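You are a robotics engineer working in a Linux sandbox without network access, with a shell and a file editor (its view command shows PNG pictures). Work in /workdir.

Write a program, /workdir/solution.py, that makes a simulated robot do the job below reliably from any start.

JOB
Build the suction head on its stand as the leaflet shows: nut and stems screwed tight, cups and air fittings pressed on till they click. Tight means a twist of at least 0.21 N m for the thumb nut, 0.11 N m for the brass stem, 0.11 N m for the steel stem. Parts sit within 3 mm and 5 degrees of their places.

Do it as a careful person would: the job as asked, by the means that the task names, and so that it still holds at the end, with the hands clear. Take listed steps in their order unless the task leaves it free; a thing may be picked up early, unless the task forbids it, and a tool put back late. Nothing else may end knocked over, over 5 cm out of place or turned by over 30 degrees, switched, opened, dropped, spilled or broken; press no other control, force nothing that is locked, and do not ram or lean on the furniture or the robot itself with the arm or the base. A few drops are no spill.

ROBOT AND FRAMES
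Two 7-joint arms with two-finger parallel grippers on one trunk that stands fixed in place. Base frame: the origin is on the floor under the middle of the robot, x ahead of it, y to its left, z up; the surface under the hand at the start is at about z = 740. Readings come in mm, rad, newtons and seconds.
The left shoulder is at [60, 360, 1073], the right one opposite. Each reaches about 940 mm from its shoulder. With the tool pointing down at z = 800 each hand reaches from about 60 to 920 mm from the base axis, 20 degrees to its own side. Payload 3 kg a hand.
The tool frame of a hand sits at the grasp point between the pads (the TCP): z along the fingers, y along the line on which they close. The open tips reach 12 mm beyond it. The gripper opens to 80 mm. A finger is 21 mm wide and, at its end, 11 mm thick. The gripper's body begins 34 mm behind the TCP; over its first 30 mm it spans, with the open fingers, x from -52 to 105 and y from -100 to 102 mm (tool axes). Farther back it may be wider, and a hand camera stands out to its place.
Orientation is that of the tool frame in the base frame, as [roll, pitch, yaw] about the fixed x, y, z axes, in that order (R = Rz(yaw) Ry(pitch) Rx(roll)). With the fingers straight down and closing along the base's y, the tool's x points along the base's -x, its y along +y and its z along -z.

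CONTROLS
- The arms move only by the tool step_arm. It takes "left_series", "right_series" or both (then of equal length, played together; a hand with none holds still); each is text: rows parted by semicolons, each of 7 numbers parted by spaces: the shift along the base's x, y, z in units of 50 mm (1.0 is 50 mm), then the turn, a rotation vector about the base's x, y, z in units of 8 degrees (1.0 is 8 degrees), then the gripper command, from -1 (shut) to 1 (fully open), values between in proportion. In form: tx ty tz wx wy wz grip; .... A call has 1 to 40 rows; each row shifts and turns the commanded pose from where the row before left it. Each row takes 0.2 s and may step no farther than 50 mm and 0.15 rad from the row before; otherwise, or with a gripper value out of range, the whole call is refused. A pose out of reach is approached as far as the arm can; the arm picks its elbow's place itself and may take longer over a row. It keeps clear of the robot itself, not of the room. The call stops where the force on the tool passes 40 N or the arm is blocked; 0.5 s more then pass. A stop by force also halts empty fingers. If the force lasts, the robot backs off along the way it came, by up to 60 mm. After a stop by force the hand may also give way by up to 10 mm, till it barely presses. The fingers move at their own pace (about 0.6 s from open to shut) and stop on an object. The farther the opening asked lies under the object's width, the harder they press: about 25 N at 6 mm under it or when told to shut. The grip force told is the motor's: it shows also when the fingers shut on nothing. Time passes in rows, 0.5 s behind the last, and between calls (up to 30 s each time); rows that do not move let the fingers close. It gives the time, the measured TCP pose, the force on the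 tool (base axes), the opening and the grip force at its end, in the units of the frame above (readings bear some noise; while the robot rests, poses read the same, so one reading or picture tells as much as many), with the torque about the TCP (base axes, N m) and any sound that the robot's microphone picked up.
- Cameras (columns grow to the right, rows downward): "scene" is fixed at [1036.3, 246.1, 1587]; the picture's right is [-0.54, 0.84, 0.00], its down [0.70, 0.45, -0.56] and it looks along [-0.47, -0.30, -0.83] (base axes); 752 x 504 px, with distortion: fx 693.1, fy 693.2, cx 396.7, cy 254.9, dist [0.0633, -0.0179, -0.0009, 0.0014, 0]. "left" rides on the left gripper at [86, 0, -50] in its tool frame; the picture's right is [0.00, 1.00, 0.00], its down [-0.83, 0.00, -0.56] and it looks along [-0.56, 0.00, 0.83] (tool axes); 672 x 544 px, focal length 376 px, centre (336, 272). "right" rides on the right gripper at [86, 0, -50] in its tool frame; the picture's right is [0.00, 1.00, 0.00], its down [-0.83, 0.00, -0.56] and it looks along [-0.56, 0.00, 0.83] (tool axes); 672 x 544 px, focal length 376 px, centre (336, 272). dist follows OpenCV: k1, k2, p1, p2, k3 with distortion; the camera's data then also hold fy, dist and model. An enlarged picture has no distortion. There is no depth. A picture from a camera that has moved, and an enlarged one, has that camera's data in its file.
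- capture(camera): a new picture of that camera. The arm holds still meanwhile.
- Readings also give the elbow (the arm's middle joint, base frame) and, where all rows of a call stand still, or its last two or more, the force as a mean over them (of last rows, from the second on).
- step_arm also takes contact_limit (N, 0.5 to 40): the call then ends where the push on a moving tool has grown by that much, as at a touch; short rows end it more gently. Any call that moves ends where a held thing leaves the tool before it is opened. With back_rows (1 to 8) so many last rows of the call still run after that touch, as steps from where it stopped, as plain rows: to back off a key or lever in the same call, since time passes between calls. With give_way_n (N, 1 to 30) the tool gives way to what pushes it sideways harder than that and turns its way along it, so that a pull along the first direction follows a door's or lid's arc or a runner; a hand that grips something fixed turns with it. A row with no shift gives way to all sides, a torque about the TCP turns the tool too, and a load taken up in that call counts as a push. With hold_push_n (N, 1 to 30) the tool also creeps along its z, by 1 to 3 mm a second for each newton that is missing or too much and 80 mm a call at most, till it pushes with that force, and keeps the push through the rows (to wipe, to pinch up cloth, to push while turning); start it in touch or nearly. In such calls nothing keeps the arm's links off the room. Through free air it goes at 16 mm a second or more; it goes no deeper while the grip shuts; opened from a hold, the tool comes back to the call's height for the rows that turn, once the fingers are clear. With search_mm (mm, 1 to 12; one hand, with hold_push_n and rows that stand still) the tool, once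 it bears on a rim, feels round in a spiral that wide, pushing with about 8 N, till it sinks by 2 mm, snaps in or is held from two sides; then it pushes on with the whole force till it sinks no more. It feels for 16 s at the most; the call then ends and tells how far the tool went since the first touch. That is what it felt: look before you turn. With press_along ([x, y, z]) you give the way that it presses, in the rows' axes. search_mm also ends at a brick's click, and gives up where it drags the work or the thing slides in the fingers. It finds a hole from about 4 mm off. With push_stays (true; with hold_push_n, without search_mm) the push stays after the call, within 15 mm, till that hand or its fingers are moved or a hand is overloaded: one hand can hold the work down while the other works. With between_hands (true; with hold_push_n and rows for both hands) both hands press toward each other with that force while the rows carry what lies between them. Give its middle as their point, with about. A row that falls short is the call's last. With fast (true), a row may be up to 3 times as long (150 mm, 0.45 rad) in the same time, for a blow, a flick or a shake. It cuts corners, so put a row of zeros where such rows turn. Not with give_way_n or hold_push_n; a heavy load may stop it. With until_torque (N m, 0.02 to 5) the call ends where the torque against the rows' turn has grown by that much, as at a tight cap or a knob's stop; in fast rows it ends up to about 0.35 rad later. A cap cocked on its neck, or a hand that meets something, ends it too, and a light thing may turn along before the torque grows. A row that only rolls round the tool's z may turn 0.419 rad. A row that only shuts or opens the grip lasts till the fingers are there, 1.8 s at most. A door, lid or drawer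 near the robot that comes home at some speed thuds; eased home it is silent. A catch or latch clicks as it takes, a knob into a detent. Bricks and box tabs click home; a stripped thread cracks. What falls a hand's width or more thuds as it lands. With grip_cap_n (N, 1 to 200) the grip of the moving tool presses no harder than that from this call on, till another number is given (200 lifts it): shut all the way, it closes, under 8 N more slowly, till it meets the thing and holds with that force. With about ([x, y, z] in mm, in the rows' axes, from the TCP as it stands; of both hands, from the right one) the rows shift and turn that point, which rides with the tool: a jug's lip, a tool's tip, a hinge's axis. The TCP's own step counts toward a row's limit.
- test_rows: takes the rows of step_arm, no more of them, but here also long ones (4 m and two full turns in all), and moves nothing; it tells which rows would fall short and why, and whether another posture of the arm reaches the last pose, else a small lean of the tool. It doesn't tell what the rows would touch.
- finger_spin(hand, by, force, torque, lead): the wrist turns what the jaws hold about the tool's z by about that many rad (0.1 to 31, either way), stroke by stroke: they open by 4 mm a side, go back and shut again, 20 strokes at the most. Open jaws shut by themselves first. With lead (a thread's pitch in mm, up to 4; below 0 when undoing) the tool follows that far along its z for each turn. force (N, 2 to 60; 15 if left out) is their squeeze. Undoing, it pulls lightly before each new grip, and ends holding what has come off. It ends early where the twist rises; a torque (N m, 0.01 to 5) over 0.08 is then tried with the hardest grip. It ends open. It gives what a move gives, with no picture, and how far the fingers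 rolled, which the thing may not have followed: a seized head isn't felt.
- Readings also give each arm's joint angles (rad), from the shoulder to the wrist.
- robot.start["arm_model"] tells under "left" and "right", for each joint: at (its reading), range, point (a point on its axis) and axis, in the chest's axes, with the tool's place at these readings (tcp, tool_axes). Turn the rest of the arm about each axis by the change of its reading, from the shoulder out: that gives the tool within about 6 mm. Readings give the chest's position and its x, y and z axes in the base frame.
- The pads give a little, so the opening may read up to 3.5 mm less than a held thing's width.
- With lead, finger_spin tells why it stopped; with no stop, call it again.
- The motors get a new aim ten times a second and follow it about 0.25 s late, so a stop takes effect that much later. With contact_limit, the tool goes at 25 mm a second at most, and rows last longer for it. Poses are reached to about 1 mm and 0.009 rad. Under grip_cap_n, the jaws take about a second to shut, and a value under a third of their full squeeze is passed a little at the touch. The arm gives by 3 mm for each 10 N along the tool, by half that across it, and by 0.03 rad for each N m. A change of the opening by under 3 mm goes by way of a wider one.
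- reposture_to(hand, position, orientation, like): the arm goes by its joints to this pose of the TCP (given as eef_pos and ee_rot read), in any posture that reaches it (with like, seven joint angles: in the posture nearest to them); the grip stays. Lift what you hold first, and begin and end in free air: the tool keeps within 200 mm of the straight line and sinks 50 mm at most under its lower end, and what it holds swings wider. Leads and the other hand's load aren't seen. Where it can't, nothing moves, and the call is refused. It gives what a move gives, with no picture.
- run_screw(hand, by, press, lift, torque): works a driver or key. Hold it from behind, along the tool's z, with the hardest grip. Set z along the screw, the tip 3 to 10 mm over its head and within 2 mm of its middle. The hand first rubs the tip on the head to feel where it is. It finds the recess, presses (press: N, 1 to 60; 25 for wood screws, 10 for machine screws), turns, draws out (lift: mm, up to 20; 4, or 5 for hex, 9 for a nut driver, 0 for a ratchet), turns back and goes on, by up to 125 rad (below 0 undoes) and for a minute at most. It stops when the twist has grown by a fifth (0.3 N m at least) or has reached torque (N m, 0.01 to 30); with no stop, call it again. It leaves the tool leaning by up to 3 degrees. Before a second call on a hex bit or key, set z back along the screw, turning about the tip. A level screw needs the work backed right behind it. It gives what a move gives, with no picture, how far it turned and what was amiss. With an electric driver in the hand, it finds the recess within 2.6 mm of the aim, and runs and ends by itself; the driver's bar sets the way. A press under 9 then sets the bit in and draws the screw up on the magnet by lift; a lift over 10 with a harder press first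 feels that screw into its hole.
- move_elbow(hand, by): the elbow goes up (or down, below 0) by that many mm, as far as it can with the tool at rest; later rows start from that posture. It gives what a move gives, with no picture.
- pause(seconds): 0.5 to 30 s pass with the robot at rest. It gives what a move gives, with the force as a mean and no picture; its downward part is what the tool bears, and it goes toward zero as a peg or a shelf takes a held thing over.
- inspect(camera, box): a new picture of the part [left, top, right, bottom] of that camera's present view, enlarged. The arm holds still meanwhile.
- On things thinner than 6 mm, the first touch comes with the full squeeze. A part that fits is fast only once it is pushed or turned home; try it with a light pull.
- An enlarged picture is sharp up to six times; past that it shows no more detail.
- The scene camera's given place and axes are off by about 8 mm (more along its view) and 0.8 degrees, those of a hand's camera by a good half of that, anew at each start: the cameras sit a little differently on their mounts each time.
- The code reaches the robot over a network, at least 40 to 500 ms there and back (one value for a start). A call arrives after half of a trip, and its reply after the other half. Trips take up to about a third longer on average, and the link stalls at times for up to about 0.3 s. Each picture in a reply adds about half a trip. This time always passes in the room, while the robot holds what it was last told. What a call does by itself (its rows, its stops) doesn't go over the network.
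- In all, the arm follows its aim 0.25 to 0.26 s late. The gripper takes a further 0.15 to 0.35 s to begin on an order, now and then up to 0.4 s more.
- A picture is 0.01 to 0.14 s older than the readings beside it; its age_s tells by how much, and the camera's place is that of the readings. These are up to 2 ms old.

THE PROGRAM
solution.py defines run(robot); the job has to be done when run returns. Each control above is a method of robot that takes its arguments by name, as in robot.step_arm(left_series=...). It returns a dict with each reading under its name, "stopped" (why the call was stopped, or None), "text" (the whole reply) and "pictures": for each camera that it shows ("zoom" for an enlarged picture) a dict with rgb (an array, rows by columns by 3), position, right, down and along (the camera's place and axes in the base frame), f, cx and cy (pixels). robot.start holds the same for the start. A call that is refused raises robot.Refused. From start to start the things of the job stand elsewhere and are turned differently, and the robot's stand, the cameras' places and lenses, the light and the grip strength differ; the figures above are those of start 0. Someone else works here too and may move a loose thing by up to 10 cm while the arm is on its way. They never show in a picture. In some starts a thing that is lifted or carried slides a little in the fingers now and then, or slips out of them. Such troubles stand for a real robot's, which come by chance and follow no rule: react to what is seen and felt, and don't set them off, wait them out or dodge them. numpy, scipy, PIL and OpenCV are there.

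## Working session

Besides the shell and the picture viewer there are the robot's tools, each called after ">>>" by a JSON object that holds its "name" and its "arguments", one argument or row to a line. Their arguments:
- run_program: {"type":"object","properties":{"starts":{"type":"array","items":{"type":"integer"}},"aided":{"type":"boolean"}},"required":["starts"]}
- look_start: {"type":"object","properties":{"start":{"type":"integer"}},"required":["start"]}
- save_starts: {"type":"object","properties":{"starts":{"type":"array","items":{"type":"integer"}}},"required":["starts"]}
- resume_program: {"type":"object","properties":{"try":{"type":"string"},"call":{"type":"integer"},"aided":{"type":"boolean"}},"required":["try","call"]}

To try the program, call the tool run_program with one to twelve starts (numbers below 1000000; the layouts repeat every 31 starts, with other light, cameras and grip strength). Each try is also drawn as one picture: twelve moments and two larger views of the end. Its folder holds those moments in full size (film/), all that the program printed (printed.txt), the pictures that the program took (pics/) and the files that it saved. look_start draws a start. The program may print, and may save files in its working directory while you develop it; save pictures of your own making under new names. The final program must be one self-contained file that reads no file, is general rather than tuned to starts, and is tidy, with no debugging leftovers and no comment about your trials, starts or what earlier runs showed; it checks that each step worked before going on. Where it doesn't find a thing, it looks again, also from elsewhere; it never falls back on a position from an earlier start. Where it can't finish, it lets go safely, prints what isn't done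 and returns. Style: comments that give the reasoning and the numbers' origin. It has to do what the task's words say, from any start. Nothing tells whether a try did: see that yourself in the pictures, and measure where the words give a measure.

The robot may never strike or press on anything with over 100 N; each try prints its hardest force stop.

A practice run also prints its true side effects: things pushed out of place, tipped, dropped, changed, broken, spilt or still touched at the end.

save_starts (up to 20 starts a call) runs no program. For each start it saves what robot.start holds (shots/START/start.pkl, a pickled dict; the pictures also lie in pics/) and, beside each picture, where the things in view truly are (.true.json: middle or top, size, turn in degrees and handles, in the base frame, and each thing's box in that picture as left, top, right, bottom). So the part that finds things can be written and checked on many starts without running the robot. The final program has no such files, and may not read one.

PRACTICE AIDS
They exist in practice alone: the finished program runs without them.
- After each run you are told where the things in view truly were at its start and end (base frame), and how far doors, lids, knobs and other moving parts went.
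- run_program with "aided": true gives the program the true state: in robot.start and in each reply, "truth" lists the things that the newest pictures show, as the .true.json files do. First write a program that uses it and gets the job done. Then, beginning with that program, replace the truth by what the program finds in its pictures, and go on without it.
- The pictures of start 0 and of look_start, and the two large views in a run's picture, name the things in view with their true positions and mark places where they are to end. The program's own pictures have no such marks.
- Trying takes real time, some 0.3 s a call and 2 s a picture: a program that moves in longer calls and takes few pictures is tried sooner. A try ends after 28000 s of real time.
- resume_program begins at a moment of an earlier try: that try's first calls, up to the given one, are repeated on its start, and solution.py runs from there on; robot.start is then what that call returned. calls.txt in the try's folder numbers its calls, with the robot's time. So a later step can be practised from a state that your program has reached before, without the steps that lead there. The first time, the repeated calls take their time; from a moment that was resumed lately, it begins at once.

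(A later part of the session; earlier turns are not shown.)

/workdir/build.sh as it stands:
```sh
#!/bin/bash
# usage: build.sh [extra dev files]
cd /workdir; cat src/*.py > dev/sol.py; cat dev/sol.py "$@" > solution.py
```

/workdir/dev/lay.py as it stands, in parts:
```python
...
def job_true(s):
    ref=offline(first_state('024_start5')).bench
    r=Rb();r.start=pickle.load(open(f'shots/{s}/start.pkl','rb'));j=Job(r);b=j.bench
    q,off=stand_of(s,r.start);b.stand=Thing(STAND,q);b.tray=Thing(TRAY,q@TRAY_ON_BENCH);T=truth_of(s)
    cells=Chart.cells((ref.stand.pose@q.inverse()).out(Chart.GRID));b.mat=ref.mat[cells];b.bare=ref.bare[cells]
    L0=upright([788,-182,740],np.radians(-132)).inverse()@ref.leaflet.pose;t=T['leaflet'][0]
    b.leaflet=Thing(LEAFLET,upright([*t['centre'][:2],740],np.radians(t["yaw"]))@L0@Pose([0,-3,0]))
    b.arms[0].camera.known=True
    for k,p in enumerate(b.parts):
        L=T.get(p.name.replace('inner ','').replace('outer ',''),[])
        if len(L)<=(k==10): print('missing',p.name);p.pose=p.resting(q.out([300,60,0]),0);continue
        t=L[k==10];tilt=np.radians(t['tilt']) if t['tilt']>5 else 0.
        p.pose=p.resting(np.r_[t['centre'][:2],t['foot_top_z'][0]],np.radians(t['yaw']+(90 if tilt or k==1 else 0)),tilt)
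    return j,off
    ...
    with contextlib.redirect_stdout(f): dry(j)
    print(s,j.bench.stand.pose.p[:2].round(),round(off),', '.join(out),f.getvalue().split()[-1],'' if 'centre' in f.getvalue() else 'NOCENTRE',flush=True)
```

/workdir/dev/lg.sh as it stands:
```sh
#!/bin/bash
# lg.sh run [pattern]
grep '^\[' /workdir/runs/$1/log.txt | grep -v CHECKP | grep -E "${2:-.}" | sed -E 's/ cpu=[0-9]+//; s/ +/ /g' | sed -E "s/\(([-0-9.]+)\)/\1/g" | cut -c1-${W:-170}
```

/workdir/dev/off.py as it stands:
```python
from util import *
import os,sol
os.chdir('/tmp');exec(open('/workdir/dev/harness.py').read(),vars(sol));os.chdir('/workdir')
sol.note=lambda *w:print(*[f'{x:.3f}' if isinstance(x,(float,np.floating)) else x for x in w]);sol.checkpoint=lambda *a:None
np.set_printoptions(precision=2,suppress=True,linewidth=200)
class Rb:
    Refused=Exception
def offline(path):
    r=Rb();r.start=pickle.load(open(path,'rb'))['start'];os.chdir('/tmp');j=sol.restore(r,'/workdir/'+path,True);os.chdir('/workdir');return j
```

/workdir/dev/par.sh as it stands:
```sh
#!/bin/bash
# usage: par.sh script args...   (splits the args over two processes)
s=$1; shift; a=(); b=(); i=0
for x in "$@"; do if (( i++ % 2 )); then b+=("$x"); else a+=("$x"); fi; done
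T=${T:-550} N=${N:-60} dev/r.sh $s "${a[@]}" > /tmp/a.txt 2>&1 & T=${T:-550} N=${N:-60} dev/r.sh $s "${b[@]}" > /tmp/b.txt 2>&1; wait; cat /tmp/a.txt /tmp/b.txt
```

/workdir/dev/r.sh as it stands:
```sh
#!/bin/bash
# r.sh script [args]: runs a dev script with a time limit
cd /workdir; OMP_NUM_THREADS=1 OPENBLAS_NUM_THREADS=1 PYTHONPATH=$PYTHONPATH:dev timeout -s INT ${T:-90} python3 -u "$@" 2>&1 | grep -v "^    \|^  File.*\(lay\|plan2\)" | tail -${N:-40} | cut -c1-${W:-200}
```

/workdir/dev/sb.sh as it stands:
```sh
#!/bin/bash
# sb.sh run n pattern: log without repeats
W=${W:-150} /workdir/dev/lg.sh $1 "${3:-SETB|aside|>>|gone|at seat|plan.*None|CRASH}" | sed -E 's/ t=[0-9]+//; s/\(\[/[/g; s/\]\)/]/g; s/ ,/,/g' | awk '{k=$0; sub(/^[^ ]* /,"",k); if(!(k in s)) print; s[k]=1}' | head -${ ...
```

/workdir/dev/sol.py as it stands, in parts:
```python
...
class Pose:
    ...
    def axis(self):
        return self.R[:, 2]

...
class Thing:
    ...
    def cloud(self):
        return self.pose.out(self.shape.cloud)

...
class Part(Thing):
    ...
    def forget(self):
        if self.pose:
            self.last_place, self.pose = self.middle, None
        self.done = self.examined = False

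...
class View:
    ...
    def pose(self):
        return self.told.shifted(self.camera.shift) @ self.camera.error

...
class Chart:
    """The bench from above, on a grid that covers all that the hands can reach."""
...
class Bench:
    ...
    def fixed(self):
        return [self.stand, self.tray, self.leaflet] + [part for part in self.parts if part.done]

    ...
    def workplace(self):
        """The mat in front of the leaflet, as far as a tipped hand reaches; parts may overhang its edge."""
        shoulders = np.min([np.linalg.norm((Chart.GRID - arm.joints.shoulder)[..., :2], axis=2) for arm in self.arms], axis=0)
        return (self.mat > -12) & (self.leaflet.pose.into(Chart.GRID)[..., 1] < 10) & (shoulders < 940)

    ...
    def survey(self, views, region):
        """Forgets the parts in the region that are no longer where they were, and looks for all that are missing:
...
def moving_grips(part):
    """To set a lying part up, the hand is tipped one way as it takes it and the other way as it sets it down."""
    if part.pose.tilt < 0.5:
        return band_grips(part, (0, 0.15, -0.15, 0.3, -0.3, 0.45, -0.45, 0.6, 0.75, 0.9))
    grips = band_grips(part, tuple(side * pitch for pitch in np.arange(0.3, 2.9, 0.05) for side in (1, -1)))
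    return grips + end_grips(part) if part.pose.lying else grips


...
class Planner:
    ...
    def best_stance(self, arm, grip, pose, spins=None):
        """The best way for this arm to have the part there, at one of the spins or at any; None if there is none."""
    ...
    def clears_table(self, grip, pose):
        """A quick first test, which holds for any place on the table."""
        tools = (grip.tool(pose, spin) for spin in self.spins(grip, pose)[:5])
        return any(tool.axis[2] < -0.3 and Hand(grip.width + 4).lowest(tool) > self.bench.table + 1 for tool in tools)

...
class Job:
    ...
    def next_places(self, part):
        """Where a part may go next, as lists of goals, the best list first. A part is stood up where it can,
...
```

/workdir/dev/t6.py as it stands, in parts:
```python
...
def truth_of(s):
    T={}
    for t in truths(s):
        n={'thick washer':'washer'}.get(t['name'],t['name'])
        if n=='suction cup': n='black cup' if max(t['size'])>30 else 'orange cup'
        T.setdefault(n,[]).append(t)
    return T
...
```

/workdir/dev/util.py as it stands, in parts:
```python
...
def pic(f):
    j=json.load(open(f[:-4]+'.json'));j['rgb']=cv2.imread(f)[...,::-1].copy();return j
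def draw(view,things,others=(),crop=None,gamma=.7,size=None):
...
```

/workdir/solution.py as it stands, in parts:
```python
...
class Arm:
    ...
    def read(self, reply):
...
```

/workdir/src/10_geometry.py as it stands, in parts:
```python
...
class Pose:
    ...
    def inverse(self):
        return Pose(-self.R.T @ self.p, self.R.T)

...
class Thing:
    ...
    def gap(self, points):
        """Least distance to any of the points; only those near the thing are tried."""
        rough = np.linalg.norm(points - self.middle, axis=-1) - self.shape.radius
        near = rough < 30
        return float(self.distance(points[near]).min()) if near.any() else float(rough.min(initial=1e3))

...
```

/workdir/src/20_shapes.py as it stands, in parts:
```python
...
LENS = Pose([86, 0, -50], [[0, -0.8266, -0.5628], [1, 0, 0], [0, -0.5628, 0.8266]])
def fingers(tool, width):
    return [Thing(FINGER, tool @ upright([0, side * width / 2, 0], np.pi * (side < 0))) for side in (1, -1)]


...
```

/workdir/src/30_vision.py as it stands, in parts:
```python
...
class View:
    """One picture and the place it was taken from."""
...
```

```bash
cd /workdir; cat > dev/f1.py <<'E'
from off import *
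run='runs/025_start41';j=offline(run+'/state_38.pkl');b=j.bench;cam=b.arms[0].camera
V=[]
for n in (49,52,54):
    v=View(pic(f'{run}/pics/{n:03d}_zoom.png'),cam);v.screens=fingers(v.told@LENS.inverse(),80);V.append(v)
p=b.parts[0];p.forget();t=time.time()
b.survey(V,b.workplace()&(np.linalg.norm((Chart.GRID-[774,0,0])[...,:2],axis=2)<135));print(time.time()-t)
if p.pose:
    cv2.imwrite('v/a.png',np.hstack([draw(v,[p],crop=(p.middle,130),size=330) for v in V]))
E
sleep 200; dev/r.sh dev/f1.py; cat /tmp/lay.txt
```

```text
search tool flange 0.581 [765.58   7.   772.91] 2.059
7.544785022735596
0 [635.  50.] 10 steel stem(l2), black cup(l1), orange cup✗, orange cup✗, orange cup✗, orange cup✗, orange cup✗, orange cup✗, orange cup✗, SHOVE orange cup✗, SETBACK 152.5s 
2 [735.  50.] 24 orange cup(l2), outer air fitting(l2), washer(l4) 41.2s 
4 [635.  50.] 8 spacer(l4), brass stem(l1) 48.9s 
6 [635.  50.] 1 [tool arm 4.58], thumb nut(l3), brass stem(l1), steel stem✗, steel stem✗, steel stem(l7 skew), steel stem(l5) 122.0s 
8 [590. 166.] 16 outer air fitting(l0) 24.1s 
Traceback (most recent call last):
  File "/workdir/dev/sol.py", line 2430, in assemble
  File "/workdir/dev/sol.py", line 2427, in mount_all
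  File "/workdir/dev/sol.py", line 2390, in persist
  File "/workdir/dev/sol.py", line 2427, in <lambda>
  File "/workdir/dev/sol.py", line 2351, in advance
  File "/workdir/dev/sol.py", line 2313, in set_aside
  File "/workdir/dev/sol.py", line 2298, in next_places
  File "/workdir/dev/sol.py", line 1871, in plan_from
  File "/workdir/dev/sol.py", line 1849, in leave
  File "/workdir/dev/sol.py", line 1827, in best_stance
  File "/workdir/dev/sol.py", line 1802, in room
  File "/workdir/dev/sol.py", line 1279, in hand_gap
  File "/workdir/dev/sol.py", line 457, in gap
KeyboardInterrupt
1 [685.  50.] 11 brass stem(l1), steel stem(l1) 43.0s 
3 [685.  50.] 6 thumb nut(r3) 59.3s 
missing outer air fitting
5 [590. 166.] 22 tool arm✗, tool arm✗, SHOVE tool arm, steel stem(l0), brass stem(l1) 63.4s 
7 [635.  50.] 16 brass stem✗, brass stem(l5), orange cup(l1), brass stem(l4) 77.7s 
9 [635.   0.] 16 tool flange(r6), steel stem(r0) 44.0s 
11 [635.   0.] 18 spacer(r5), steel stem(l0), orange cup(l1), black cup(l1) 42.3s 
13 [590. 166.] 9 brass stem(l1), steel stem(l0), orange cup(l1) 33.4s 
15 [590. 166.] 21 black cup✗, black cup✗, black cup✗, black cup✗, black cup✗, black cup✗, black cup✗, SHOVE black cup✗, SETBACK 87.7s 
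17 [635.   0.] 8 brass stem(l0), outer air fitting(l0) 43.0s 
19 [661.  95.] 27 steel stem(l1), thumb nut(l2) 46.6s 
Traceback (most recent call last):
  File "/workdir/dev/sol.py", line 2430, in assemble
  File "/workdir/dev/sol.py", line 2427, in mount_all
  File "/workdir/dev/sol.py", line 2390, in persist
  File "/workdir/dev/sol.py", line 2427, in <lambda>
  File "/workdir/dev/sol.py", line 2344, in advance
  File "/workdir/dev/sol.py", line 2270, in in_the_way
  File "/workdir/dev/sol.py", line 1738, in moving_grips
  File "/workdir/dev/sol.py", line 1716, in band_grips
  File "/workdir/dev/sol.py", line 1716, in <genexpr>
  File "/workdir/dev/sol.py", line 1692, in suits
  File "/workdir/dev/sol.py", line 84, in __init__
KeyboardInterrupt
```

```bash
cd /workdir; sed -i 's/@L0@Pose(\[0,-3,0\]))/@L0@Pose([0,-float(os.environ.get("M",0)),0]))/' dev/lay.py; M=0 T=500 dev/par.sh dev/lay.py 0 15 10 26
```

```text
0 [635.  50.] 10 steel stem(l2), black cup(l1), orange cup✗, orange cup✗, orange cup✗, orange cup✗, orange cup✗, orange cup✗, orange cup✗, SHOVE orange cup✗, SETBACK 119.7s 
10 [635.   0.] 17 spacer✗, tool flange(l2), spacer(r5), black cup✗, black cup✗, black cup✗, black cup✗, black cup✗, black cup✗, SHOVE black cup✗, tool arm(r0), black cup✗, black cup✗, black cup✗, blac
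15 [590. 166.] 21 black cup✗, black cup✗, black cup✗, black cup✗, black cup✗, black cup✗, black cup✗, SHOVE black cup✗, SETBACK 113.1s 
26 [635. 100.] 14 black cup✗, black cup✗, black cup✗, black cup✗, black cup✗, black cup✗, SHOVE black cup✗, steel stem(l0), black cup✗, black cup✗, black cup✗, black cup✗, black cup✗, black cup✗, SHOV
```

```bash
cd /workdir; diff dev/src_ctx6/60_grips.py src/60_grips.py; diff dev/src_ctx6/80_job.py src/80_job.py | head -70; diff dev/src_ctx6/40_arm.py src/40_arm.py | head -20; diff dev/src_ctx6/10_geometry.py src/10_geometry.py; diff dev/src_ctx6/25_parts.py src/25_parts.py
```

```text
153c153,155
<                 choices.append((0.06 * aside ** 2 + 0.5 * (1 + tool.axis[2]), spin, tool))
---
>                 # The camera is best on the side of the tool arm's hub.
>                 blind = self.part.shape is ARM and abs(wrap(spin)) > 1
>                 choices.append((0.06 * aside ** 2 + 0.5 * (1 + tool.axis[2]) + 0.3 * blind, spin, tool))
49c49
<         if part.pose.tilt < 2.1 or not len(part.topples):
---
>         if part.pose.tilt < 2.2 or not len(part.topples):
60c60
<                 yield bench.places(part, part.topples[0] + short) if part.pose.tilt > 2.1 or not short else []
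---
>                 yield bench.places(part, part.topples[0] + short) if part.pose.tilt > 2.2 or not short else []
176,179c176,177
<         bench = self.bench
<         views = bench.first_look()
<         bench.calibrate(bench.arms[0], views)
<         bench.survey(views, bench.workplace())
---
>         bench, asides = self.bench, itertools.cycle((0, 100, -40))
>         self.persist(lambda: bench.first_look(next(asides)), lambda: bench.arms[0].camera.known, "find the stand")
94c94,95
<         arm += [(wrist + back * along + across * side, 58) for along in (0, 80) for side in (-65, 65)]
---
>         arm += [(wrist + back * along + across * aside * side, radius) for side in (-1, 1)
>                 for along, aside, radius in ((0, 100, 57), (70, 85, 52), (140, 50, 55))]
115a117
>         self.scatter = np.zeros(3)  # how far the tool has come to rest from where it was told to
139a142
>         self.scatter = np.zeros(3)
153a157
>         aim = poses[-1].p - self.scatter
157a162,165
>         # Each move ends up to 1 mm off (task sheet), anew each time, while the next one's rows count from the aim.
>         # That is known only from earlier readings, so this one corrects it by a third.
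>         if length(self.pose.p - aim) < 2 and "hold_push_n" not in options:
>             self.scatter = (self.pose.p - aim) * 2 / 3
166,171c174,180
<     def settle(self, pose, within=0.5, tries=3):
<         """The joints stick by up to a millimetre, so the last bit across goes by the readings."""
<         for _ in range(tries):
60,61c60,61
<         Part("tool flange", FLANGE, (0, 0, 30), ("blue", 14, 50), 0.48, [(0, 26, 7.8), (0, 37, 7.8), (0, 46, 7.8)], (8, 0),
<              period=np.pi, topples=(90,)),
---
>         Part("tool flange", FLANGE, (0, 0, 30), ("blue", 14, 50), 0.48,
>              [(0, 26, 7.8), (0, 37, 7.8), (0, 46, 7.8), (0, 2.5, 55.8)], (8, 0), period=np.pi, topples=(90, 118)),
```

```bash
cd /workdir; cat > dev/f2.py <<'E'
from lay import *
import sol
s,k=int(sys.argv[1]),int(sys.argv[2])
j,_=job_true(s);b=j.bench;p=b.parts[k];print(p.name,p.pose.p,p.pose.tilt,p.middle,p.cloud[:,2].min(),b.table,truth_of(s)[p.name])
pl=Planner(b,p);G=moving_grips(p);print(len(G),sum(pl.clears_table(g,p.pose) for g in G))
ok=[(g,a,pl.best_stance(a,g,p.pose)) for g in G if pl.clears_table(g,p.pose) for a in b.arms];ok=[o for o in ok if o[2]];print(len(ok),[(g.local.axis.round(2),a.name) for g,a,_ in ok[:5]])
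for goals in j.next_places(p):
    print(len(goals),goals and goals[0][1].tilt,goals and sum(pl.clears_table(g,p.pose) and pl.clears_table(g,goals[0][1]) for g in G), goals and goals[0][1].p)
E
T=300 W=400 dev/r.sh dev/f2.py 15 7
```

```text
black cup [601.62 240.96 733.36] 1.1693705988362009 [613.   244.   738.37] 726.0 740.0 [{'name': 'suction cup', 'centre': [613.0, 244.0, 752.0], 'size': [34.0, 34.0, 26.0], 'yaw': -75.0, 'tilt': 67, 'foot_top_z': [726.0, 779.0], 'box': [277, 154, 316, 195]}]
1060 0
0 []
8 0.0 0 [664.   276.01 740.  ]
24 0.16742702769906612 0 [661.87 276.01 741.33]
24 0.3348540553981323 0 [645.03 294.98 742.63]
24 1.1868238913561442 0 [652.13 276.01 747.53]
0 [] [] []
0 [] [] []
```

```bash
cd /workdir; sed -i "s/t\['foot_top_z'\]\[0\]\]/max(740,t['foot_top_z'][0]) if not tilt or t['foot_top_z'][0]>742 else 740]/" dev/lay.py; grep -n foot_top dev/lay.py;  M=3 T=570 dev/par.sh dev/lay.py 0 15 10 26 29 23 18 12 
```

```text
23:        p.pose=p.resting(np.r_[t['centre'][:2],max(740,t['foot_top_z'][0]) if not tilt or t['foot_top_z'][0]>742 else 740],np.radians(t['yaw']+(90 if tilt or k==1 else 0)),tilt)
0 [635.  50.] 10 orange cup✗, orange cup✗, orange cup✗, orange cup(l7), steel stem(l2), black cup(l1), orange cup(l4) 96.1s 
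10 [635.   0.] 17 spacer✗, tool flange(l2), spacer(r5), black cup✗, black cup✗, black cup✗, black cup✗, black cup✗, black cup✗, SHOVE black cup✗, tool arm(r0), black cup✗, black cup✗, black cup✗, blac
29 [635.  50.] 14 black cup✗, black cup✗, black cup(l8), brass stem(l0), orange cup✗, tool arm(l5), thumb nut(l2), black cup(r3), orange cup(r4) 100.0s 
18 [635.  50.] 4 inner air fitting✗, inner air fitting✗, inner air fitting(r5), inner air fitting✗, inner air fitting✗, inner air fitting(r4), inner air fitting✗, inner air fitting✗, inner air fitting
15 [590. 166.] 21 black cup(l2) 51.3s 
26 [635. 100.] 14 black cup✗, black cup✗, black cup✗, black cup✗, black cup✗, black cup✗, SHOVE black cup✗, steel stem(l0), black cup✗, black cup✗, black cup✗, black cup✗, black cup✗, black cup✗, SHOV
23 [590. 166.] 12 orange cup(l4), brass stem(l4) 62.2s 
12 [661.  95.] 3 black cup(r2), orange cup(r2), steel stem(r1), brass stem✗, brass stem✗, brass stem(l5), brass stem(l4) 80.2s 
```

```bash
cd /workdir; sed -i 's/^    print(s,j.bench.stand/    import re;out=[re.sub(r"^(.*)$",r"\\1",k)+("x%d"%n if n>1 else "") for k,n in ((k,len(list(g))) for k,g in itertools.groupby(out))]\n&/' dev/lay.py;  M=0 W=600 T=570 dev/par.sh dev/lay.py 10 26 18 0
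```

```text
10 [635.   0.] 17 spacer✗, tool flange(l2), spacer(r5), black cup✗x6, SHOVE black cup✗, tool arm(r0), black cup✗x6, SHOVE black cup✗, SETBACK, outer air fitting(l1) 153.9s 
18 [635.  50.] 4 inner air fitting✗x2, inner air fitting(r5), inner air fitting✗x2, inner air fitting(r4), inner air fitting✗x2, inner air fitting(r4), inner air fitting(r6) 98.6s 
26 [635. 100.] 14 black cup✗x6, SHOVE black cup✗, steel stem(l0), black cup✗x6, SHOVE black cup✗, SETBACK, tool flange(l5) 164.6s 
0 [635.  50.] 10 orange cup✗x3, orange cup(l7), steel stem(l2), black cup(l1), orange cup(l4) 88.7s 
```

```bash
cd /workdir; cat dev/k4.py | head -30; cat > dev/f3.py <<'E'
from lay import *
from k4 import draw
ims=[]
for s,k in ((10,7),(26,7),(18,9),(0,8)):
    j,_=job_true(s);b=j.bench;c=b.parts[k].middle
    draw(b,'/tmp/q.png',box=(c[0]-160,c[0]+160,c[1]-160,c[1]+160),k=1.2);ims.append(cv2.imread('/tmp/q.png'))
    print(s,c,b.parts[k].pose.axis,[round(t.gap(b.parts[k].cloud)) for t in b.fixed()])
cv2.imwrite('v/a.png',np.hstack(ims))
j=offline('runs/025_start41/state_28.pkl');p=j.bench.parts[7];print(p.middle,p.pose.axis)
E
dev/r.sh dev/f3.py
```

```text
from plan2 import *
import cv2
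def draw(b,fn,extra=(),box=(300,1000,-450,450),k=1.0):
    img=np.full((int((box[1]-box[0])*k),int((box[3]-box[2])*k),3),255,'u1')
    def px(P): return np.c_[(box[3]-P[:,1])*k,(box[1]-P[:,0])*k].astype(int)
    for t in b.things():
        for x,y in px(t.cloud): cv2.circle(img,(int(x),int(y)),1,(0,0,200) if hasattr(t,'name') and not t.done else (120,120,120),-1)
    for P in extra:
        for x,y in px(P): cv2.circle(img,(int(x),int(y)),1,(0,160,0),-1)
    cv2.imwrite(fn,img)
if __name__=='__main__':
  j=job_for('runs/010_start6');b=j.bench;p=b.parts[6];draw(b,'v/a.png',box=(400,800,-350,200),k=1.3)
10 [581.     6.   752.37] [ 0.47 -0.79  0.39] [-5, 98, 133]
26 [597.   110.   752.45] [-0.45  0.82  0.36] [-5, 117, 206]
18 [477.  -16.  746.9] [ 0.03 -1.    0.  ] [7, 4, 96]
0 [526.   114.   749.57] [-0.48 -0.86  0.17] [2, 113, 185]
[581.02   5.64 761.31] [-0.92 -0.08  0.39]
```

View /workdir/v/a.png

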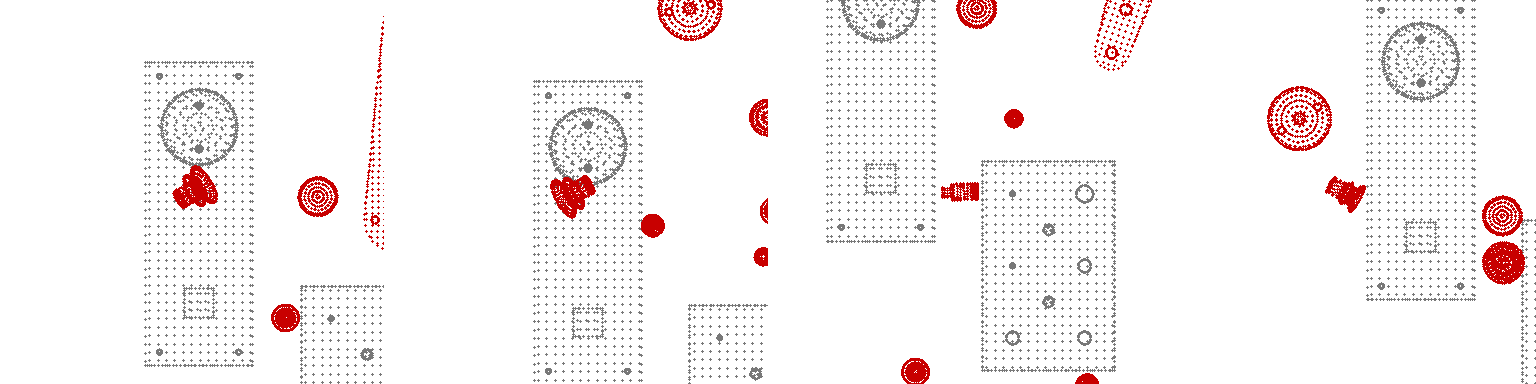

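```bash
cd /workdir; ./build.sh dev/harness.py; python3 -c "import ast;ast.parse(open('solution.py').read())"
```

```text
(no output)
```

>>> {"name": "run_program", "arguments": {
  "starts": [47,48,49,50,51,52,53,54,55,57,58,59]
}}

```text
start 47: the program ran to its end; ended at 1699 s after 590 calls; force stops 0; side effects: none; picture: runs/036_start47/film.png
truly, at the start (base frame, mm): tool flange middle [676.0, 239.0, 772.0], turned 18.0 degrees; spacer middle [742.0, 359.0, 747.0], turned 84.0 degrees; tool arm middle [730.0, 111.0, 745.0], turned -156.0 degrees; thick washer middle [498.0, 233.0, 744.0], turned 84.0 degrees; brass stem middle [833.0, 82.0, 770.0], turned -95.0 degrees; suction cup middle [629.0, 18.0, 753.0], turned 158.0 degrees; steel stem middle [417.0, 9.0, 770.0], turned 46.0 degrees; suction cup middle [481.0, -31.0, 753.0], turned 145.0 degrees; air fitting middle [642.0, -106.0, 754.0], turned -121.0 degrees; air fitting middle [510.0, 52.0, 764.0], turned -152.0 degrees; thumb nut middle [836.0, 266.0, 749.0], turned 87.0 degrees; leaflet middle [824.0, -138.0, 873.0], turned -141.0 degrees
truly, at the end (base frame, mm): tool flange middle [590.0, 166.0, 802.0], turned 44.0 degrees; spacer middle [590.0, 166.0, 795.0], turned -136.0 degrees; tool arm middle [537.0, 111.0, 807.0], turned -134.0 degrees; thick washer middle [590.0, 165.0, 816.0], turned 85.0 degrees; brass stem middle [528.0, 101.0, 834.0], turned 12.0 degrees; suction cup middle [528.0, 101.0, 869.0], turned 159.0 degrees; steel stem middle [475.0, 47.0, 834.0], turned 81.0 degrees; suction cup middle [475.0, 47.0, 869.0], turned 131.0 degrees; air fitting middle [554.0, 128.0, 819.0], turned 119.0 degrees; air fitting middle [510.0, 52.0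, 764.0], turned -152.0 degrees; thumb nut middle [590.0, 166.0, 829.0], turned 47.0 degrees
Giving up: the outer air fitting is nowhere to be seen.
Not done: outer air fitting

start 48: the program ran to its end; ended at 1028 s after 353 calls; force stops 0; side effects: none; picture: runs/036_start48/film.png
truly, at the start (base frame, mm): tool flange middle [801.0, 4.0, 772.0], turned 67.0 degrees; spacer middle [589.0, -117.0, 747.0], turned 159.0 degrees; tool arm middle [758.0, -106.0, 745.0], turned -177.0 degrees; thick washer middle [728.0, -30.0, 744.0], turned -91.0 degrees; brass stem middle [440.0, 14.0, 780.0], turned 109.0 degrees; suction cup middle [688.0, -1.0, 763.0], turned -166.0 degrees; steel stem middle [401.0, 66.0, 770.0], turned 143.0 degrees; suction cup middle [521.0, -184.0, 753.0], turned -179.0 degrees; air fitting middle [580.0, -194.0, 754.0], turned -7.0 degrees; air fitting middle [576.0, -22.0, 764.0], turned -51.0 degrees; thumb nut middle [472.0, -213.0, 749.0], turned -158.0 degrees; leaflet middle [529.0, -415.0, 873.0], turned -172.0 degrees
truly, at the end (base frame, mm): tool flange middle [635.0, 0.0, 802.0], turned 179.0 degrees; spacer middle [635.0, -1.0, 795.0], turned 180.0 degrees; tool arm middle [559.0, -1.0, 807.0], turned 180.0 degrees; thick washer middle [635.0, -1.0, 816.0], turned -39.0 degrees; brass stem middle [545.0, -1.0, 834.0], turned 84.0 degrees; suction cup middle [545.0, -1.0, 869.0], turned 44.0 degrees; steel stem middle [469.0, -1.0, 834.0], turned -32.0 degrees; suction cup middle [469.0, -1.0, 869.0], turned -89.0 degrees; air fitting middle [583.0, -1.0, 819.0], turned -67.0 degrees; air fitting middle [507.0, -1.0, 819.0], turned -21.0 degrees; thumb nut middle [635.0, 0.0, 829.0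], turned 154.0 degrees; leaflet middle [529.0, -415.0, 873.0], turned -172.0 degrees
The suction head is built.

start 49: the program ran to its end; ended at 1924 s after 641 calls; force stops 0; side effects: none; picture: runs/036_start49/film.png
truly, at the start (base frame, mm): tool flange middle [827.0, 102.0, 772.0], turned 116.0 degrees; spacer middle [793.0, -63.0, 747.0], turned -9.0 degrees; tool arm middle [678.0, -170.0, 745.0], turned 162.0 degrees; thick washer middle [630.0, -30.0, 744.0], turned -107.0 degrees; brass stem middle [327.0, 21.0, 770.0], turned 73.0 degrees; suction cup middle [723.0, -119.0, 753.0], turned 63.0 degrees; steel stem middle [316.0, -122.0, 770.0], turned -30.0 degrees; suction cup middle [352.0, -189.0, 753.0], turned -35.0 degrees; air fitting middle [477.0, -16.0, 747.0], turned -178.0 degrees; air fitting middle [538.0, -61.0, 754.0], turned -156.0 degrees; thumb nut middle [692.0, 133.0, 749.0], turned -61.0 degrees; leaflet middle [537.0, -363.0, 873.0], turned 174.0 degrees; seal carton middle [875.0, -375.0, 755.0], turned -178.0 degrees
truly, at the end (base frame, mm): tool flange middle [635.0, 50.0, 802.0], turned 179.0 degrees; spacer middle [635.0, 50.0, 795.0], turned 0.0 degrees; tool arm middle [558.0, 50.0, 807.0], turned 180.0 degrees; thick washer middle [634.0, 50.0, 816.0], turned -129.0 degrees; brass stem middle [545.0, 50.0, 834.0], turned 94.0 degrees; suction cup middle [545.0, 50.0, 869.0], turned 93.0 degrees; steel stem middle [469.0, 50.0, 834.0], turned -11.0 degrees; suction cup middle [469.0, 50.0, 869.0], turned -6.0 degrees; air fitting middle [552.0, -59.0, 755.0], turned 132.0 degrees; air fitting middle [583.0, 50.0, 819.0], turned -66.0 degrees; thumb nut middle [635.0, 50.0, 829.0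], turned -74.0 degrees; leaflet middle [537.0, -363.0, 873.0], turned 174.0 degrees
Giving up: there is no way to grip the outer air fitting.
Not done: outer air fitting

start 50: the program ran to its end; ended at 939 s after 271 calls; force stops 0; side effects: none; picture: runs/036_start50/film.png
truly, at the start (base frame, mm): tool flange middle [698.0, 211.0, 772.0], turned -105.0 degrees; spacer middle [828.0, 190.0, 747.0], turned 82.0 degrees; tool arm middle [814.0, -60.0, 745.0], turned -139.0 degrees; thick washer middle [770.0, -1.0, 744.0], turned 109.0 degrees; brass stem middle [568.0, 109.0, 770.0], turned -121.0 degrees; suction cup middle [711.0, 58.0, 753.0], turned 117.0 degrees; steel stem middle [589.0, 40.0, 780.0], turned -118.0 degrees; suction cup middle [653.0, -32.0, 753.0], turned 126.0 degrees; air fitting middle [640.0, -250.0, 754.0], turned 131.0 degrees; air fitting middle [397.0, -104.0, 754.0], turned 100.0 degrees; thumb nut middle [856.0, 277.0, 749.0], turned 10.0 degrees; leaflet middle [899.0, -259.0, 873.0], turned -135.0 degrees
truly, at the end (base frame, mm): tool flange middle [661.0, 96.0, 802.0], turned 44.0 degrees; spacer middle [662.0, 96.0, 795.0], turned 44.0 degrees; tool arm middle [608.0, 41.0, 807.0], turned -135.0 degrees; thick washer middle [661.0, 95.0, 816.0], turned -11.0 degrees; brass stem middle [598.0, 32.0, 834.0], turned -151.0 degrees; suction cup middle [598.0, 32.0, 869.0], turned -123.0 degrees; steel stem middle [545.0, -22.0, 834.0], turned -113.0 degrees; suction cup middle [653.0, -32.0, 753.0], turned 126.0 degrees; air fitting middle [640.0, -250.0, 754.0], turned 131.0 degrees; air fitting middle [397.0, -104.0, 754.0], turned 100.0 degrees; thumb nut middle [661.0, 96.0,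 829.0], turned 31.0 degrees
Giving up: there is no free way for the left hand.
Not done: orange cup, inner air fitting, outer air fitting

start 51: the program ran to its end; ended at 1240 s after 268 calls; force stops 0; side effects: none; picture: runs/036_start51/film.png
truly, at the start (base frame, mm): tool flange middle [752.0, 39.0, 772.0], turned -73.0 degrees; spacer middle [845.0, -75.0, 747.0], turned 37.0 degrees; tool arm middle [735.0, -202.0, 745.0], turned -170.0 degrees; thick washer middle [854.0, 54.0, 744.0], turned -137.0 degrees; brass stem middle [622.0, -103.0, 770.0], turned 123.0 degrees; suction cup middle [607.0, 62.0, 753.0], turned -85.0 degrees; steel stem middle [520.0, -4.0, 780.0], turned 102.0 degrees; suction cup middle [516.0, -146.0, 753.0], turned -65.0 degrees; air fitting middle [420.0, -230.0, 754.0], turned 155.0 degrees; air fitting middle [510.0, 39.0, 764.0], turned -114.0 degrees; thumb nut middle [535.0, -183.0, 749.0], turned 173.0 degrees; leaflet middle [566.0, -399.0, 873.0], turned -172.0 degrees
truly, at the end (base frame, mm): tool flange middle [635.0, 0.0, 802.0], turned -1.0 degrees; spacer middle [634.0, 0.0, 795.0], turned -1.0 degrees; tool arm middle [558.0, -1.0, 807.0], turned -180.0 degrees; thick washer middle [635.0, 0.0, 816.0], turned -16.0 degrees; brass stem middle [544.0, -1.0, 834.0], turned 108.0 degrees; suction cup middle [544.0, -1.0, 869.0], turned -70.0 degrees; steel stem middle [468.0, -1.0, 834.0], turned 30.0 degrees; suction cup middle [468.0, -1.0, 869.0], turned -156.0 degrees; air fitting middle [582.0, 0.0, 819.0], turned -99.0 degrees; air fitting middle [510.0, 39.0, 764.0], turned -114.0 degrees; thumb nut middle [635.0, 0.0, 829.0], turned 116.0 degrees; leaflet middle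 [566.0, -399.0, 873.0], turned -172.0 degrees
Giving up: there is no free way for the left hand.
Not done: outer air fitting

start 52: the program ran to its end; ended at 1946 s after 632 calls; force stops 0; side effects: none; picture: runs/036_start52/film.png
truly, at the start (base frame, mm): tool flange middle [780.0, 172.0, 772.0], turned -31.0 degrees; spacer middle [889.0, 61.0, 747.0], turned -19.0 degrees; tool arm middle [766.0, -37.0, 745.0], turned -90.0 degrees; thick washer middle [696.0, 196.0, 744.0], turned 63.0 degrees; brass stem middle [626.0, 172.0, 770.0], turned -76.0 degrees; suction cup middle [586.0, -70.0, 753.0], turned 56.0 degrees; steel stem middle [585.0, 14.0, 780.0], turned 14.0 degrees; suction cup middle [749.0, 7.0, 763.0], turned -105.0 degrees; air fitting middle [409.0, -62.0, 754.0], turned -94.0 degrees; air fitting middle [613.0, 44.0, 764.0], turned -50.0 degrees; thumb nut middle [818.0, 300.0, 749.0], turned -92.0 degrees; leaflet middle [888.0, -248.0, 873.0], turned -135.0 degrees
truly, at the end (base frame, mm): tool flange middle [661.0, 96.0, 802.0], turned 44.0 degrees; spacer middle [661.0, 95.0, 795.0], turned -136.0 degrees; tool arm middle [607.0, 41.0, 807.0], turned -135.0 degrees; thick washer middle [661.0, 95.0, 816.0], turned 108.0 degrees; brass stem middle [597.0, 32.0, 834.0], turned -87.0 degrees; suction cup middle [598.0, 32.0, 869.0], turned -154.0 degrees; steel stem middle [544.0, -22.0, 834.0], turned 50.0 degrees; suction cup middle [544.0, -22.0, 869.0], turned -123.0 degrees; air fitting middle [624.0, 59.0, 819.0], turned 41.0 degrees; air fitting middle [613.0, 44.0, 764.0], turned -50.0 degrees; thumb nut middle [661.0, 96.0, 829.0], turned -150.0 degrees
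Giving up: there is no way to grip the outer air fitting.
Not done: outer air fitting

start 53: the program ran to its end; ended at 1349 s after 287 calls; force stops 0; side effects: none; picture: runs/036_start53/film.png
truly, at the start (base frame, mm): tool flange middle [637.0, 79.0, 772.0], turned 165.0 degrees; spacer middle [842.0, 24.0, 747.0], turned -81.0 degrees; tool arm middle [665.0, -133.0, 745.0], turned -51.0 degrees; thick washer middle [406.0, -254.0, 744.0], turned 116.0 degrees; brass stem middle [548.0, -161.0, 770.0], turned 55.0 degrees; suction cup middle [363.0, -54.0, 753.0], turned 100.0 degrees; steel stem middle [543.0, 79.0, 770.0], turned 99.0 degrees; suction cup middle [624.0, -94.0, 763.0], turned 72.0 degrees; air fitting middle [324.0, -254.0, 754.0], turned -52.0 degrees; air fitting middle [489.0, -241.0, 754.0], turned -80.0 degrees; thumb nut middle [744.0, 64.0, 749.0], turned -100.0 degrees; leaflet middle [590.0, -410.0, 873.0], turned -176.0 degrees
truly, at the end (base frame, mm): tool flange middle [635.0, 0.0, 802.0], turned -179.0 degrees; spacer middle [635.0, 0.0, 795.0], turned 1.0 degrees; tool arm middle [559.0, -2.0, 807.0], turned -178.0 degrees; thick washer middle [635.0, 0.0, 816.0], turned 147.0 degrees; brass stem middle [545.0, -2.0, 834.0], turned 76.0 degrees; suction cup middle [545.0, -2.0, 869.0], turned 131.0 degrees; steel stem middle [469.0, -4.0, 834.0], turned 92.0 degrees; suction cup middle [469.0, -4.0, 869.0], turned -92.0 degrees; air fitting middle [324.0, -254.0, 754.0], turned -52.0 degrees; air fitting middle [583.0, -1.0, 819.0], turned 27.0 degrees; thumb nut middle [635.0, 0.0, 829.0], turned -113.0 degrees; leaflet middle [590.0, -410.0, 873.0], turned -176.0 degrees
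Giving up: the left hand fell short.
Not done: outer air fitting

start 54: the program ran to its end; ended at 1105 s after 262 calls; force stops 0; side effects: none; picture: runs/036_start54/film.png
truly, at the start (base frame, mm): tool flange middle [674.0, 302.0, 772.0], turned -131.0 degrees; spacer middle [787.0, 284.0, 747.0], turned 177.0 degrees; tool arm middle [807.0, 178.0, 745.0], turned -135.0 degrees; thick washer middle [522.0, 185.0, 744.0], turned -163.0 degrees; brass stem middle [447.0, 152.0, 751.0], turned 45.0 degrees; suction cup middle [806.0, 74.0, 753.0], turned -172.0 degrees; steel stem middle [552.0, -219.0, 770.0], turned 85.0 degrees; suction cup middle [520.0, 189.0, 757.0], turned 46.0 degrees; air fitting middle [578.0, 42.0, 754.0], turned -11.0 degrees; air fitting middle [668.0, -49.0, 754.0], turned -92.0 degrees; thumb nut middle [708.0, 224.0, 749.0], turned -134.0 degrees; leaflet middle [815.0, -169.0, 873.0], turned -128.0 degrees
truly, at the end (base frame, mm): tool flange middle [590.0, 166.0, 802.0], turned -136.0 degrees; spacer middle [590.0, 167.0, 795.0], turned 44.0 degrees; tool arm middle [536.0, 112.0, 807.0], turned -135.0 degrees; thick washer middle [590.0, 167.0, 816.0], turned 158.0 degrees; brass stem middle [376.0, 7.0, 770.0], turned 33.0 degrees; suction cup middle [806.0, 74.0, 753.0], turned -172.0 degrees; steel stem middle [552.0, -219.0, 770.0], turned 85.0 degrees; suction cup middle [632.0, 36.0, 753.0], turned -6.0 degrees; air fitting middle [578.0, 42.0, 754.0], turned -11.0 degrees; air fitting middle [668.0, -49.0, 754.0], turned -92.0 degrees; thumb nut middle [590.0, 166.0, 829.0], turned 166.0 degrees
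  result = super().mean(axis=axis, dtype=dtype, **kwargs)[()]
  ret = um.true_divide(
CRASH ^^
    return umr_minimum(a, axis, None, out, keepdims, initial, where)
ValueError: zero-size array to reduction operation minimum which has no identity

start 55: the program ran to its end; ended at 1174 s after 384 calls; force stops 0; side effects: none; picture: runs/036_start55/film.png
truly, at the start (base frame, mm): tool flange middle [764.0, 23.0, 772.0], turned -31.0 degrees; spacer middle [611.0, 141.0, 747.0], turned 51.0 degrees; tool arm middle [803.0, -126.0, 745.0], turned -3.0 degrees; thick washer middle [558.0, -86.0, 744.0], turned 2.0 degrees; brass stem middle [542.0, 71.0, 780.0], turned 15.0 degrees; suction cup middle [445.0, -110.0, 769.0], turned -30.0 degrees; steel stem middle [550.0, -43.0, 770.0], turned 102.0 degrees; suction cup middle [711.0, -54.0, 753.0], turned 77.0 degrees; air fitting middle [562.0, -189.0, 754.0], turned 18.0 degrees; air fitting middle [611.0, -99.0, 754.0], turned -84.0 degrees; thumb nut middle [690.0, -192.0, 749.0], turned -73.0 degrees; leaflet middle [523.0, -358.0, 873.0], turned -178.0 degrees
truly, at the end (base frame, mm): tool flange middle [635.0, 50.0, 802.0], turned -1.0 degrees; spacer middle [634.0, 50.0, 795.0], turned 179.0 degrees; tool arm middle [558.0, 49.0, 807.0], turned -180.0 degrees; thick washer middle [635.0, 50.0, 816.0], turned -9.0 degrees; brass stem middle [545.0, 49.0, 834.0], turned -59.0 degrees; suction cup middle [545.0, 49.0, 869.0], turned -29.0 degrees; steel stem middle [469.0, 49.0, 834.0], turned -20.0 degrees; suction cup middle [469.0, 49.0, 869.0], turned 94.0 degrees; air fitting middle [583.0, 49.0, 819.0], turned -41.0 degrees; air fitting middle [507.0, 49.0, 819.0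], turned -38.0 degrees; thumb nut middle [635.0, 50.0, 829.0], turned -83.0 degrees; leaflet middle [523.0, -358.0, 873.0], turned -178.0 degrees
The suction head is built.

start 57: the program ran to its end; ended at 1068 s after 286 calls; force stops 0; side effects: none; picture: runs/036_start57/film.png
truly, at the start (base frame, mm): tool flange middle [861.0, -7.0, 772.0], turned -14.0 degrees; spacer middle [750.0, 15.0, 747.0], turned 100.0 degrees; tool arm middle [702.0, -143.0, 745.0], turned 173.0 degrees; thick washer middle [550.0, -164.0, 744.0], turned 105.0 degrees; brass stem middle [581.0, -55.0, 770.0], turned -169.0 degrees; suction cup middle [597.0, 110.0, 752.0], turned 29.0 degrees; steel stem middle [569.0, 46.0, 780.0], turned -159.0 degrees; suction cup middle [373.0, -89.0, 769.0], turned 168.0 degrees; air fitting middle [543.0, -46.0, 754.0], turned 156.0 degrees; air fitting middle [343.0, 94.0, 754.0], turned -171.0 degrees; thumb nut middle [659.0, -50.0, 749.0], turned -35.0 degrees; leaflet middle [577.0, -356.0, 873.0], turned -171.0 degrees
truly, at the end (base frame, mm): tool flange middle [635.0, 50.0, 802.0], turned -1.0 degrees; spacer middle [635.0, 50.0, 795.0], turned 178.0 degrees; tool arm middle [558.0, 49.0, 807.0], turned -180.0 degrees; thick washer middle [635.0, 49.0, 816.0], turned 129.0 degrees; brass stem middle [545.0, 49.0, 834.0], turned 178.0 degrees; suction cup middle [545.0, 49.0, 869.0], turned -6.0 degrees; steel stem middle [469.0, 49.0, 834.0], turned 149.0 degrees; suction cup middle [469.0, 49.0, 869.0], turned -161.0 degrees; air fitting middle [543.0, -46.0, 754.0], turned 156.0 degrees; air fitting middle [343.0, 94.0, 754.0], turned -171.0 degrees; thumb nut middle [635.0, 50.0, 829.0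], turned -104.0 degrees; leaflet middle [577.0, -356.0, 873.0], turned -171.0 degrees
Giving up: there is no free way for the left hand.
Not done: inner air fitting, outer air fitting

start 58: the program ran to its end; ended at 2136 s after 600 calls; force stops 0; side effects: none; picture: runs/036_start58/film.png
truly, at the start (base frame, mm): tool flange middle [811.0, 63.0, 772.0], turned -165.0 degrees; spacer middle [854.0, -104.0, 747.0], turned 63.0 degrees; tool arm middle [593.0, -209.0, 745.0], turned -165.0 degrees; thick washer middle [783.0, -152.0, 744.0], turned 99.0 degrees; brass stem middle [722.0, -136.0, 770.0], turned -27.0 degrees; suction cup middle [427.0, -112.0, 769.0], turned -140.0 degrees; steel stem middle [354.0, -18.0, 770.0], turned 70.0 degrees; suction cup middle [748.0, -5.0, 753.0], turned 0.0 degrees; air fitting middle [374.0, 23.0, 754.0], turned -3.0 degrees; air fitting middle [608.0, -39.0, 764.0], turned -2.0 degrees; thumb nut middle [762.0, -68.0, 749.0], turned -167.0 degrees; leaflet middle [562.0, -376.0, 873.0], turned 179.0 degrees
truly, at the end (base frame, mm): tool flange middle [635.0, 0.0, 802.0], turned -180.0 degrees; spacer middle [636.0, -1.0, 795.0], turned 0.0 degrees; tool arm middle [593.0, -209.0, 745.0], turned -165.0 degrees; thick washer middle [783.0, -152.0, 744.0], turned 99.0 degrees; brass stem middle [711.0, -107.0, 770.0], turned -18.0 degrees; suction cup middle [427.0, -112.0, 769.0], turned -140.0 degrees; steel stem middle [354.0, -18.0, 770.0], turned 70.0 degrees; suction cup middle [748.0, -5.0, 753.0], turned 0.0 degrees; air fitting middle [374.0, 23.0, 754.0], turned -3.0 degrees; air fitting middle [641.0, -71.0, 747.0], turned -12.0 degrees; thumb nut middle [822.0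, -72.0, 749.0], turned -165.0 degrees; leaflet middle [562.0, -376.0, 873.0], turned 179.0 degrees
Giving up: there are too many steps to mount the tool arm.
Not done: tool arm, washer, thumb nut, brass stem, steel stem, black cup, orange cup, inner air fitting, outer air fitting

start 59: the program ran to its end; ended at 1353 s after 326 calls; force stops 0; side effects: none; picture: runs/036_start59/film.png
truly, at the start (base frame, mm): tool flange middle [880.0, 103.0, 772.0], turned -145.0 degrees; spacer middle [839.0, 15.0, 747.0], turned 20.0 degrees; tool arm middle [670.0, -103.0, 745.0], turned 159.0 degrees; thick washer middle [851.0, -65.0, 744.0], turned 162.0 degrees; brass stem middle [463.0, 56.0, 780.0], turned 58.0 degrees; suction cup middle [785.0, -98.0, 753.0], turned -89.0 degrees; steel stem middle [524.0, -27.0, 770.0], turned -6.0 degrees; suction cup middle [479.0, -167.0, 753.0], turned -81.0 degrees; air fitting middle [607.0, -14.0, 754.0], turned 170.0 degrees; air fitting middle [435.0, -184.0, 754.0], turned -122.0 degrees; thumb nut middle [755.0, 108.0, 749.0], turned 86.0 degrees; leaflet middle [591.0, -340.0, 873.0], turned 176.0 degrees; seal carton middle [875.0, -375.0, 755.0], turned -178.0 degrees; seal carton middle [872.0, -432.0, 755.0], turned 177.0 degrees
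truly, at the end (base frame, mm): tool flange middle [635.0, 50.0, 802.0], turned -1.0 degrees; spacer middle [635.0, 51.0, 795.0], turned 179.0 degrees; tool arm middle [559.0, 49.0, 807.0], turned -180.0 degrees; thick washer middle [635.0, 51.0, 816.0], turned 52.0 degrees; brass stem middle [545.0, 49.0, 834.0], turned 28.0 degrees; suction cup middle [545.0, 49.0, 869.0], turned -61.0 degrees; steel stem middle [469.0, 49.0, 834.0], turned 13.0 degrees; suction cup middle [469.0, 49.0, 869.0], turned -81.0 degrees; air fitting middle [507.0, 49.0, 819.0], turned -174.0 degrees; air fitting middle [583.0, 49.0, 819.0], turned -17.0 degrees; thumb nut middle [635.0, 50.0, 829.0], turned 18.0 degrees; leaflet middle [591.0, -340.0, 873.0], turned 176.0 degrees
The suction head is built.
```

```bash
cd /workdir; for s in 50 51 57 53; do echo == $s; dev/sb.sh 036_start$s 12 "SETB|aside|gone|at seat|plan.*None|CRASH|elbow|unwound"; done
```

```text
== 50
[54] SETBACK the spacer has slipped
[60] at seat? spacer [-1.3 -2.88 32.87] 2.223 0.176 0.104
[84] aside steel stem 8 ('left', 0.53, [ 0., 0., -1.], [ 0., 0., 31.5], [472., -92., 739.73], 0.0, 0.0, (31.6, [ 0., 0., 50.]))
[154] plan thumb nut None
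[154] aside thumb nut 8 ('left', 1.63, [-0.15, 0., -0.99], [ 0., 0., 19.6], [744., 244., 739.48], 0.0, 0.0, (43.2, [ 0., 0., 50.]))
[217] elbow [ 0.08 0.55 0.51 1.89 -0.36 0.81 -2.87] False None
[257] elbow [ 0.08 0.38 0.45 2.07 0.12 0.51 -0.91] True None
[259] unwound [ 0.23 -0.12 0.17 2.02 0.02 1.23 -0.2 ] [ 540.1 149.8 1139.5] None
[259] SETBACK there is no free way for the left hand
[260] elbow [ 0.23 -0.12 0.17 2.02 0.02 1.23 -0.2 ] True None
== 51
[75] aside steel stem 8 ('right', 0.48, [ 0., 0., -1.], [ 0., 0., 31.5], [ 552., -108., 739.86], 0.0, 0.0, (31.6, [ 0., 0., 50.]))
[77] aside steel stem 8 ('right', 0.57, [ 0., 0., -1.], [ 0., 0., 31.5], [ 552., -108., 739.86], 0.0, 0.0, (31.6, [ 0., 0., 50.]))
[79] aside steel stem 8 ('right', 0.49, [ 0., 0., -1.], [ 0., 0., 31.5], [ 552., -108., 739.86], 0.0, 0.0, (31.6, [ 0., 0., 50.]))
[209] elbow [ 0.3 0.3 0.42 2.24 -0.21 0.64 -1.59] False None
[256] elbow [0.47 0.64 0.1 1.62 0.11 1.14 0.52] True None
[256] SETBACK there is no free way for the left hand
== 57
[28] plan tool flange None
[28] aside tool flange 12 ('left', 4.53, [-0.56, 0., -0.83], [ 0., 0., 60.5], [ 424., -220., 739.54], 0.0, 0.0, (21.8, [ 0., 0., 50.]
[76] aside steel stem 8 ('left', 0.53, [ 0., 0., -1.], [ 0., 0., 31.5], [ 552., -108., 739.54], 0.0, 0.0, (31.6, [ 0., 0., 50.]))
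[78] aside steel stem 8 ('left', 0.54, [ 0., 0., -1.], [ 0., 0., 31.5], [ 552., -108., 739.54], 0.0, 0.0, (31.6, [ 0., 0., 50.]))
[221] elbow [ 0.24 0.65 0.48 1.12 -0.46 1.24 -2.41] False None
[227] aside black cup 8 ('left', 2.35, [-0.61, 0., -0.8 ], [ 0., 0., 28.], [600., -75.99, 739.54], 0.0, 0.0, (47.8, [ 0., 0., 50.]))
[236] elbow [ 0.15 0.53 0.31 2.17 1.25 0.2 -1.95] False None
[274] elbow [ 0.81 0.12 -0.16 2.34 0.02 0.69 -0.67] True None
[274] SETBACK there is no free way for the left hand
== 53
[62] aside orange cup 8 ('left', 0.42, [ 0., 0., -1.], [ 0., 0., 25.], [ 552., -108., 740.14], 0.0, 0.0, (37.8, [ 0., 0., 50.]))
[169] elbow [ 0.15 0.47 0.51 2.01 -0.34 0.74 -2.78] False None
[190] SETBACK the steel stem doesn't get tight
[192] elbow [-0.61 1.39 1.44 2.13 -1.51 1.36 -3.64] False None
[195] elbow [-0.64 0.82 1.47 2.22 -1.12 1.02 -1.96] False None
[198] elbow [ 0.01 0.26 0.76 2.15 -0.38 0.93 -0.72] False None
[200] at seat? steel stem [ 0.2 -3.72 -1.07] -0.000 0.773 0.603
[216] elbow [ 0.1 0.34 0.62 2.23 -0.33 0.64 -2.52] False None
[263] SETBACK the left hand fell short
[264] elbow [ 0.57 1.12 1.19 1.35 -1.45 2. -0.26] False None
```

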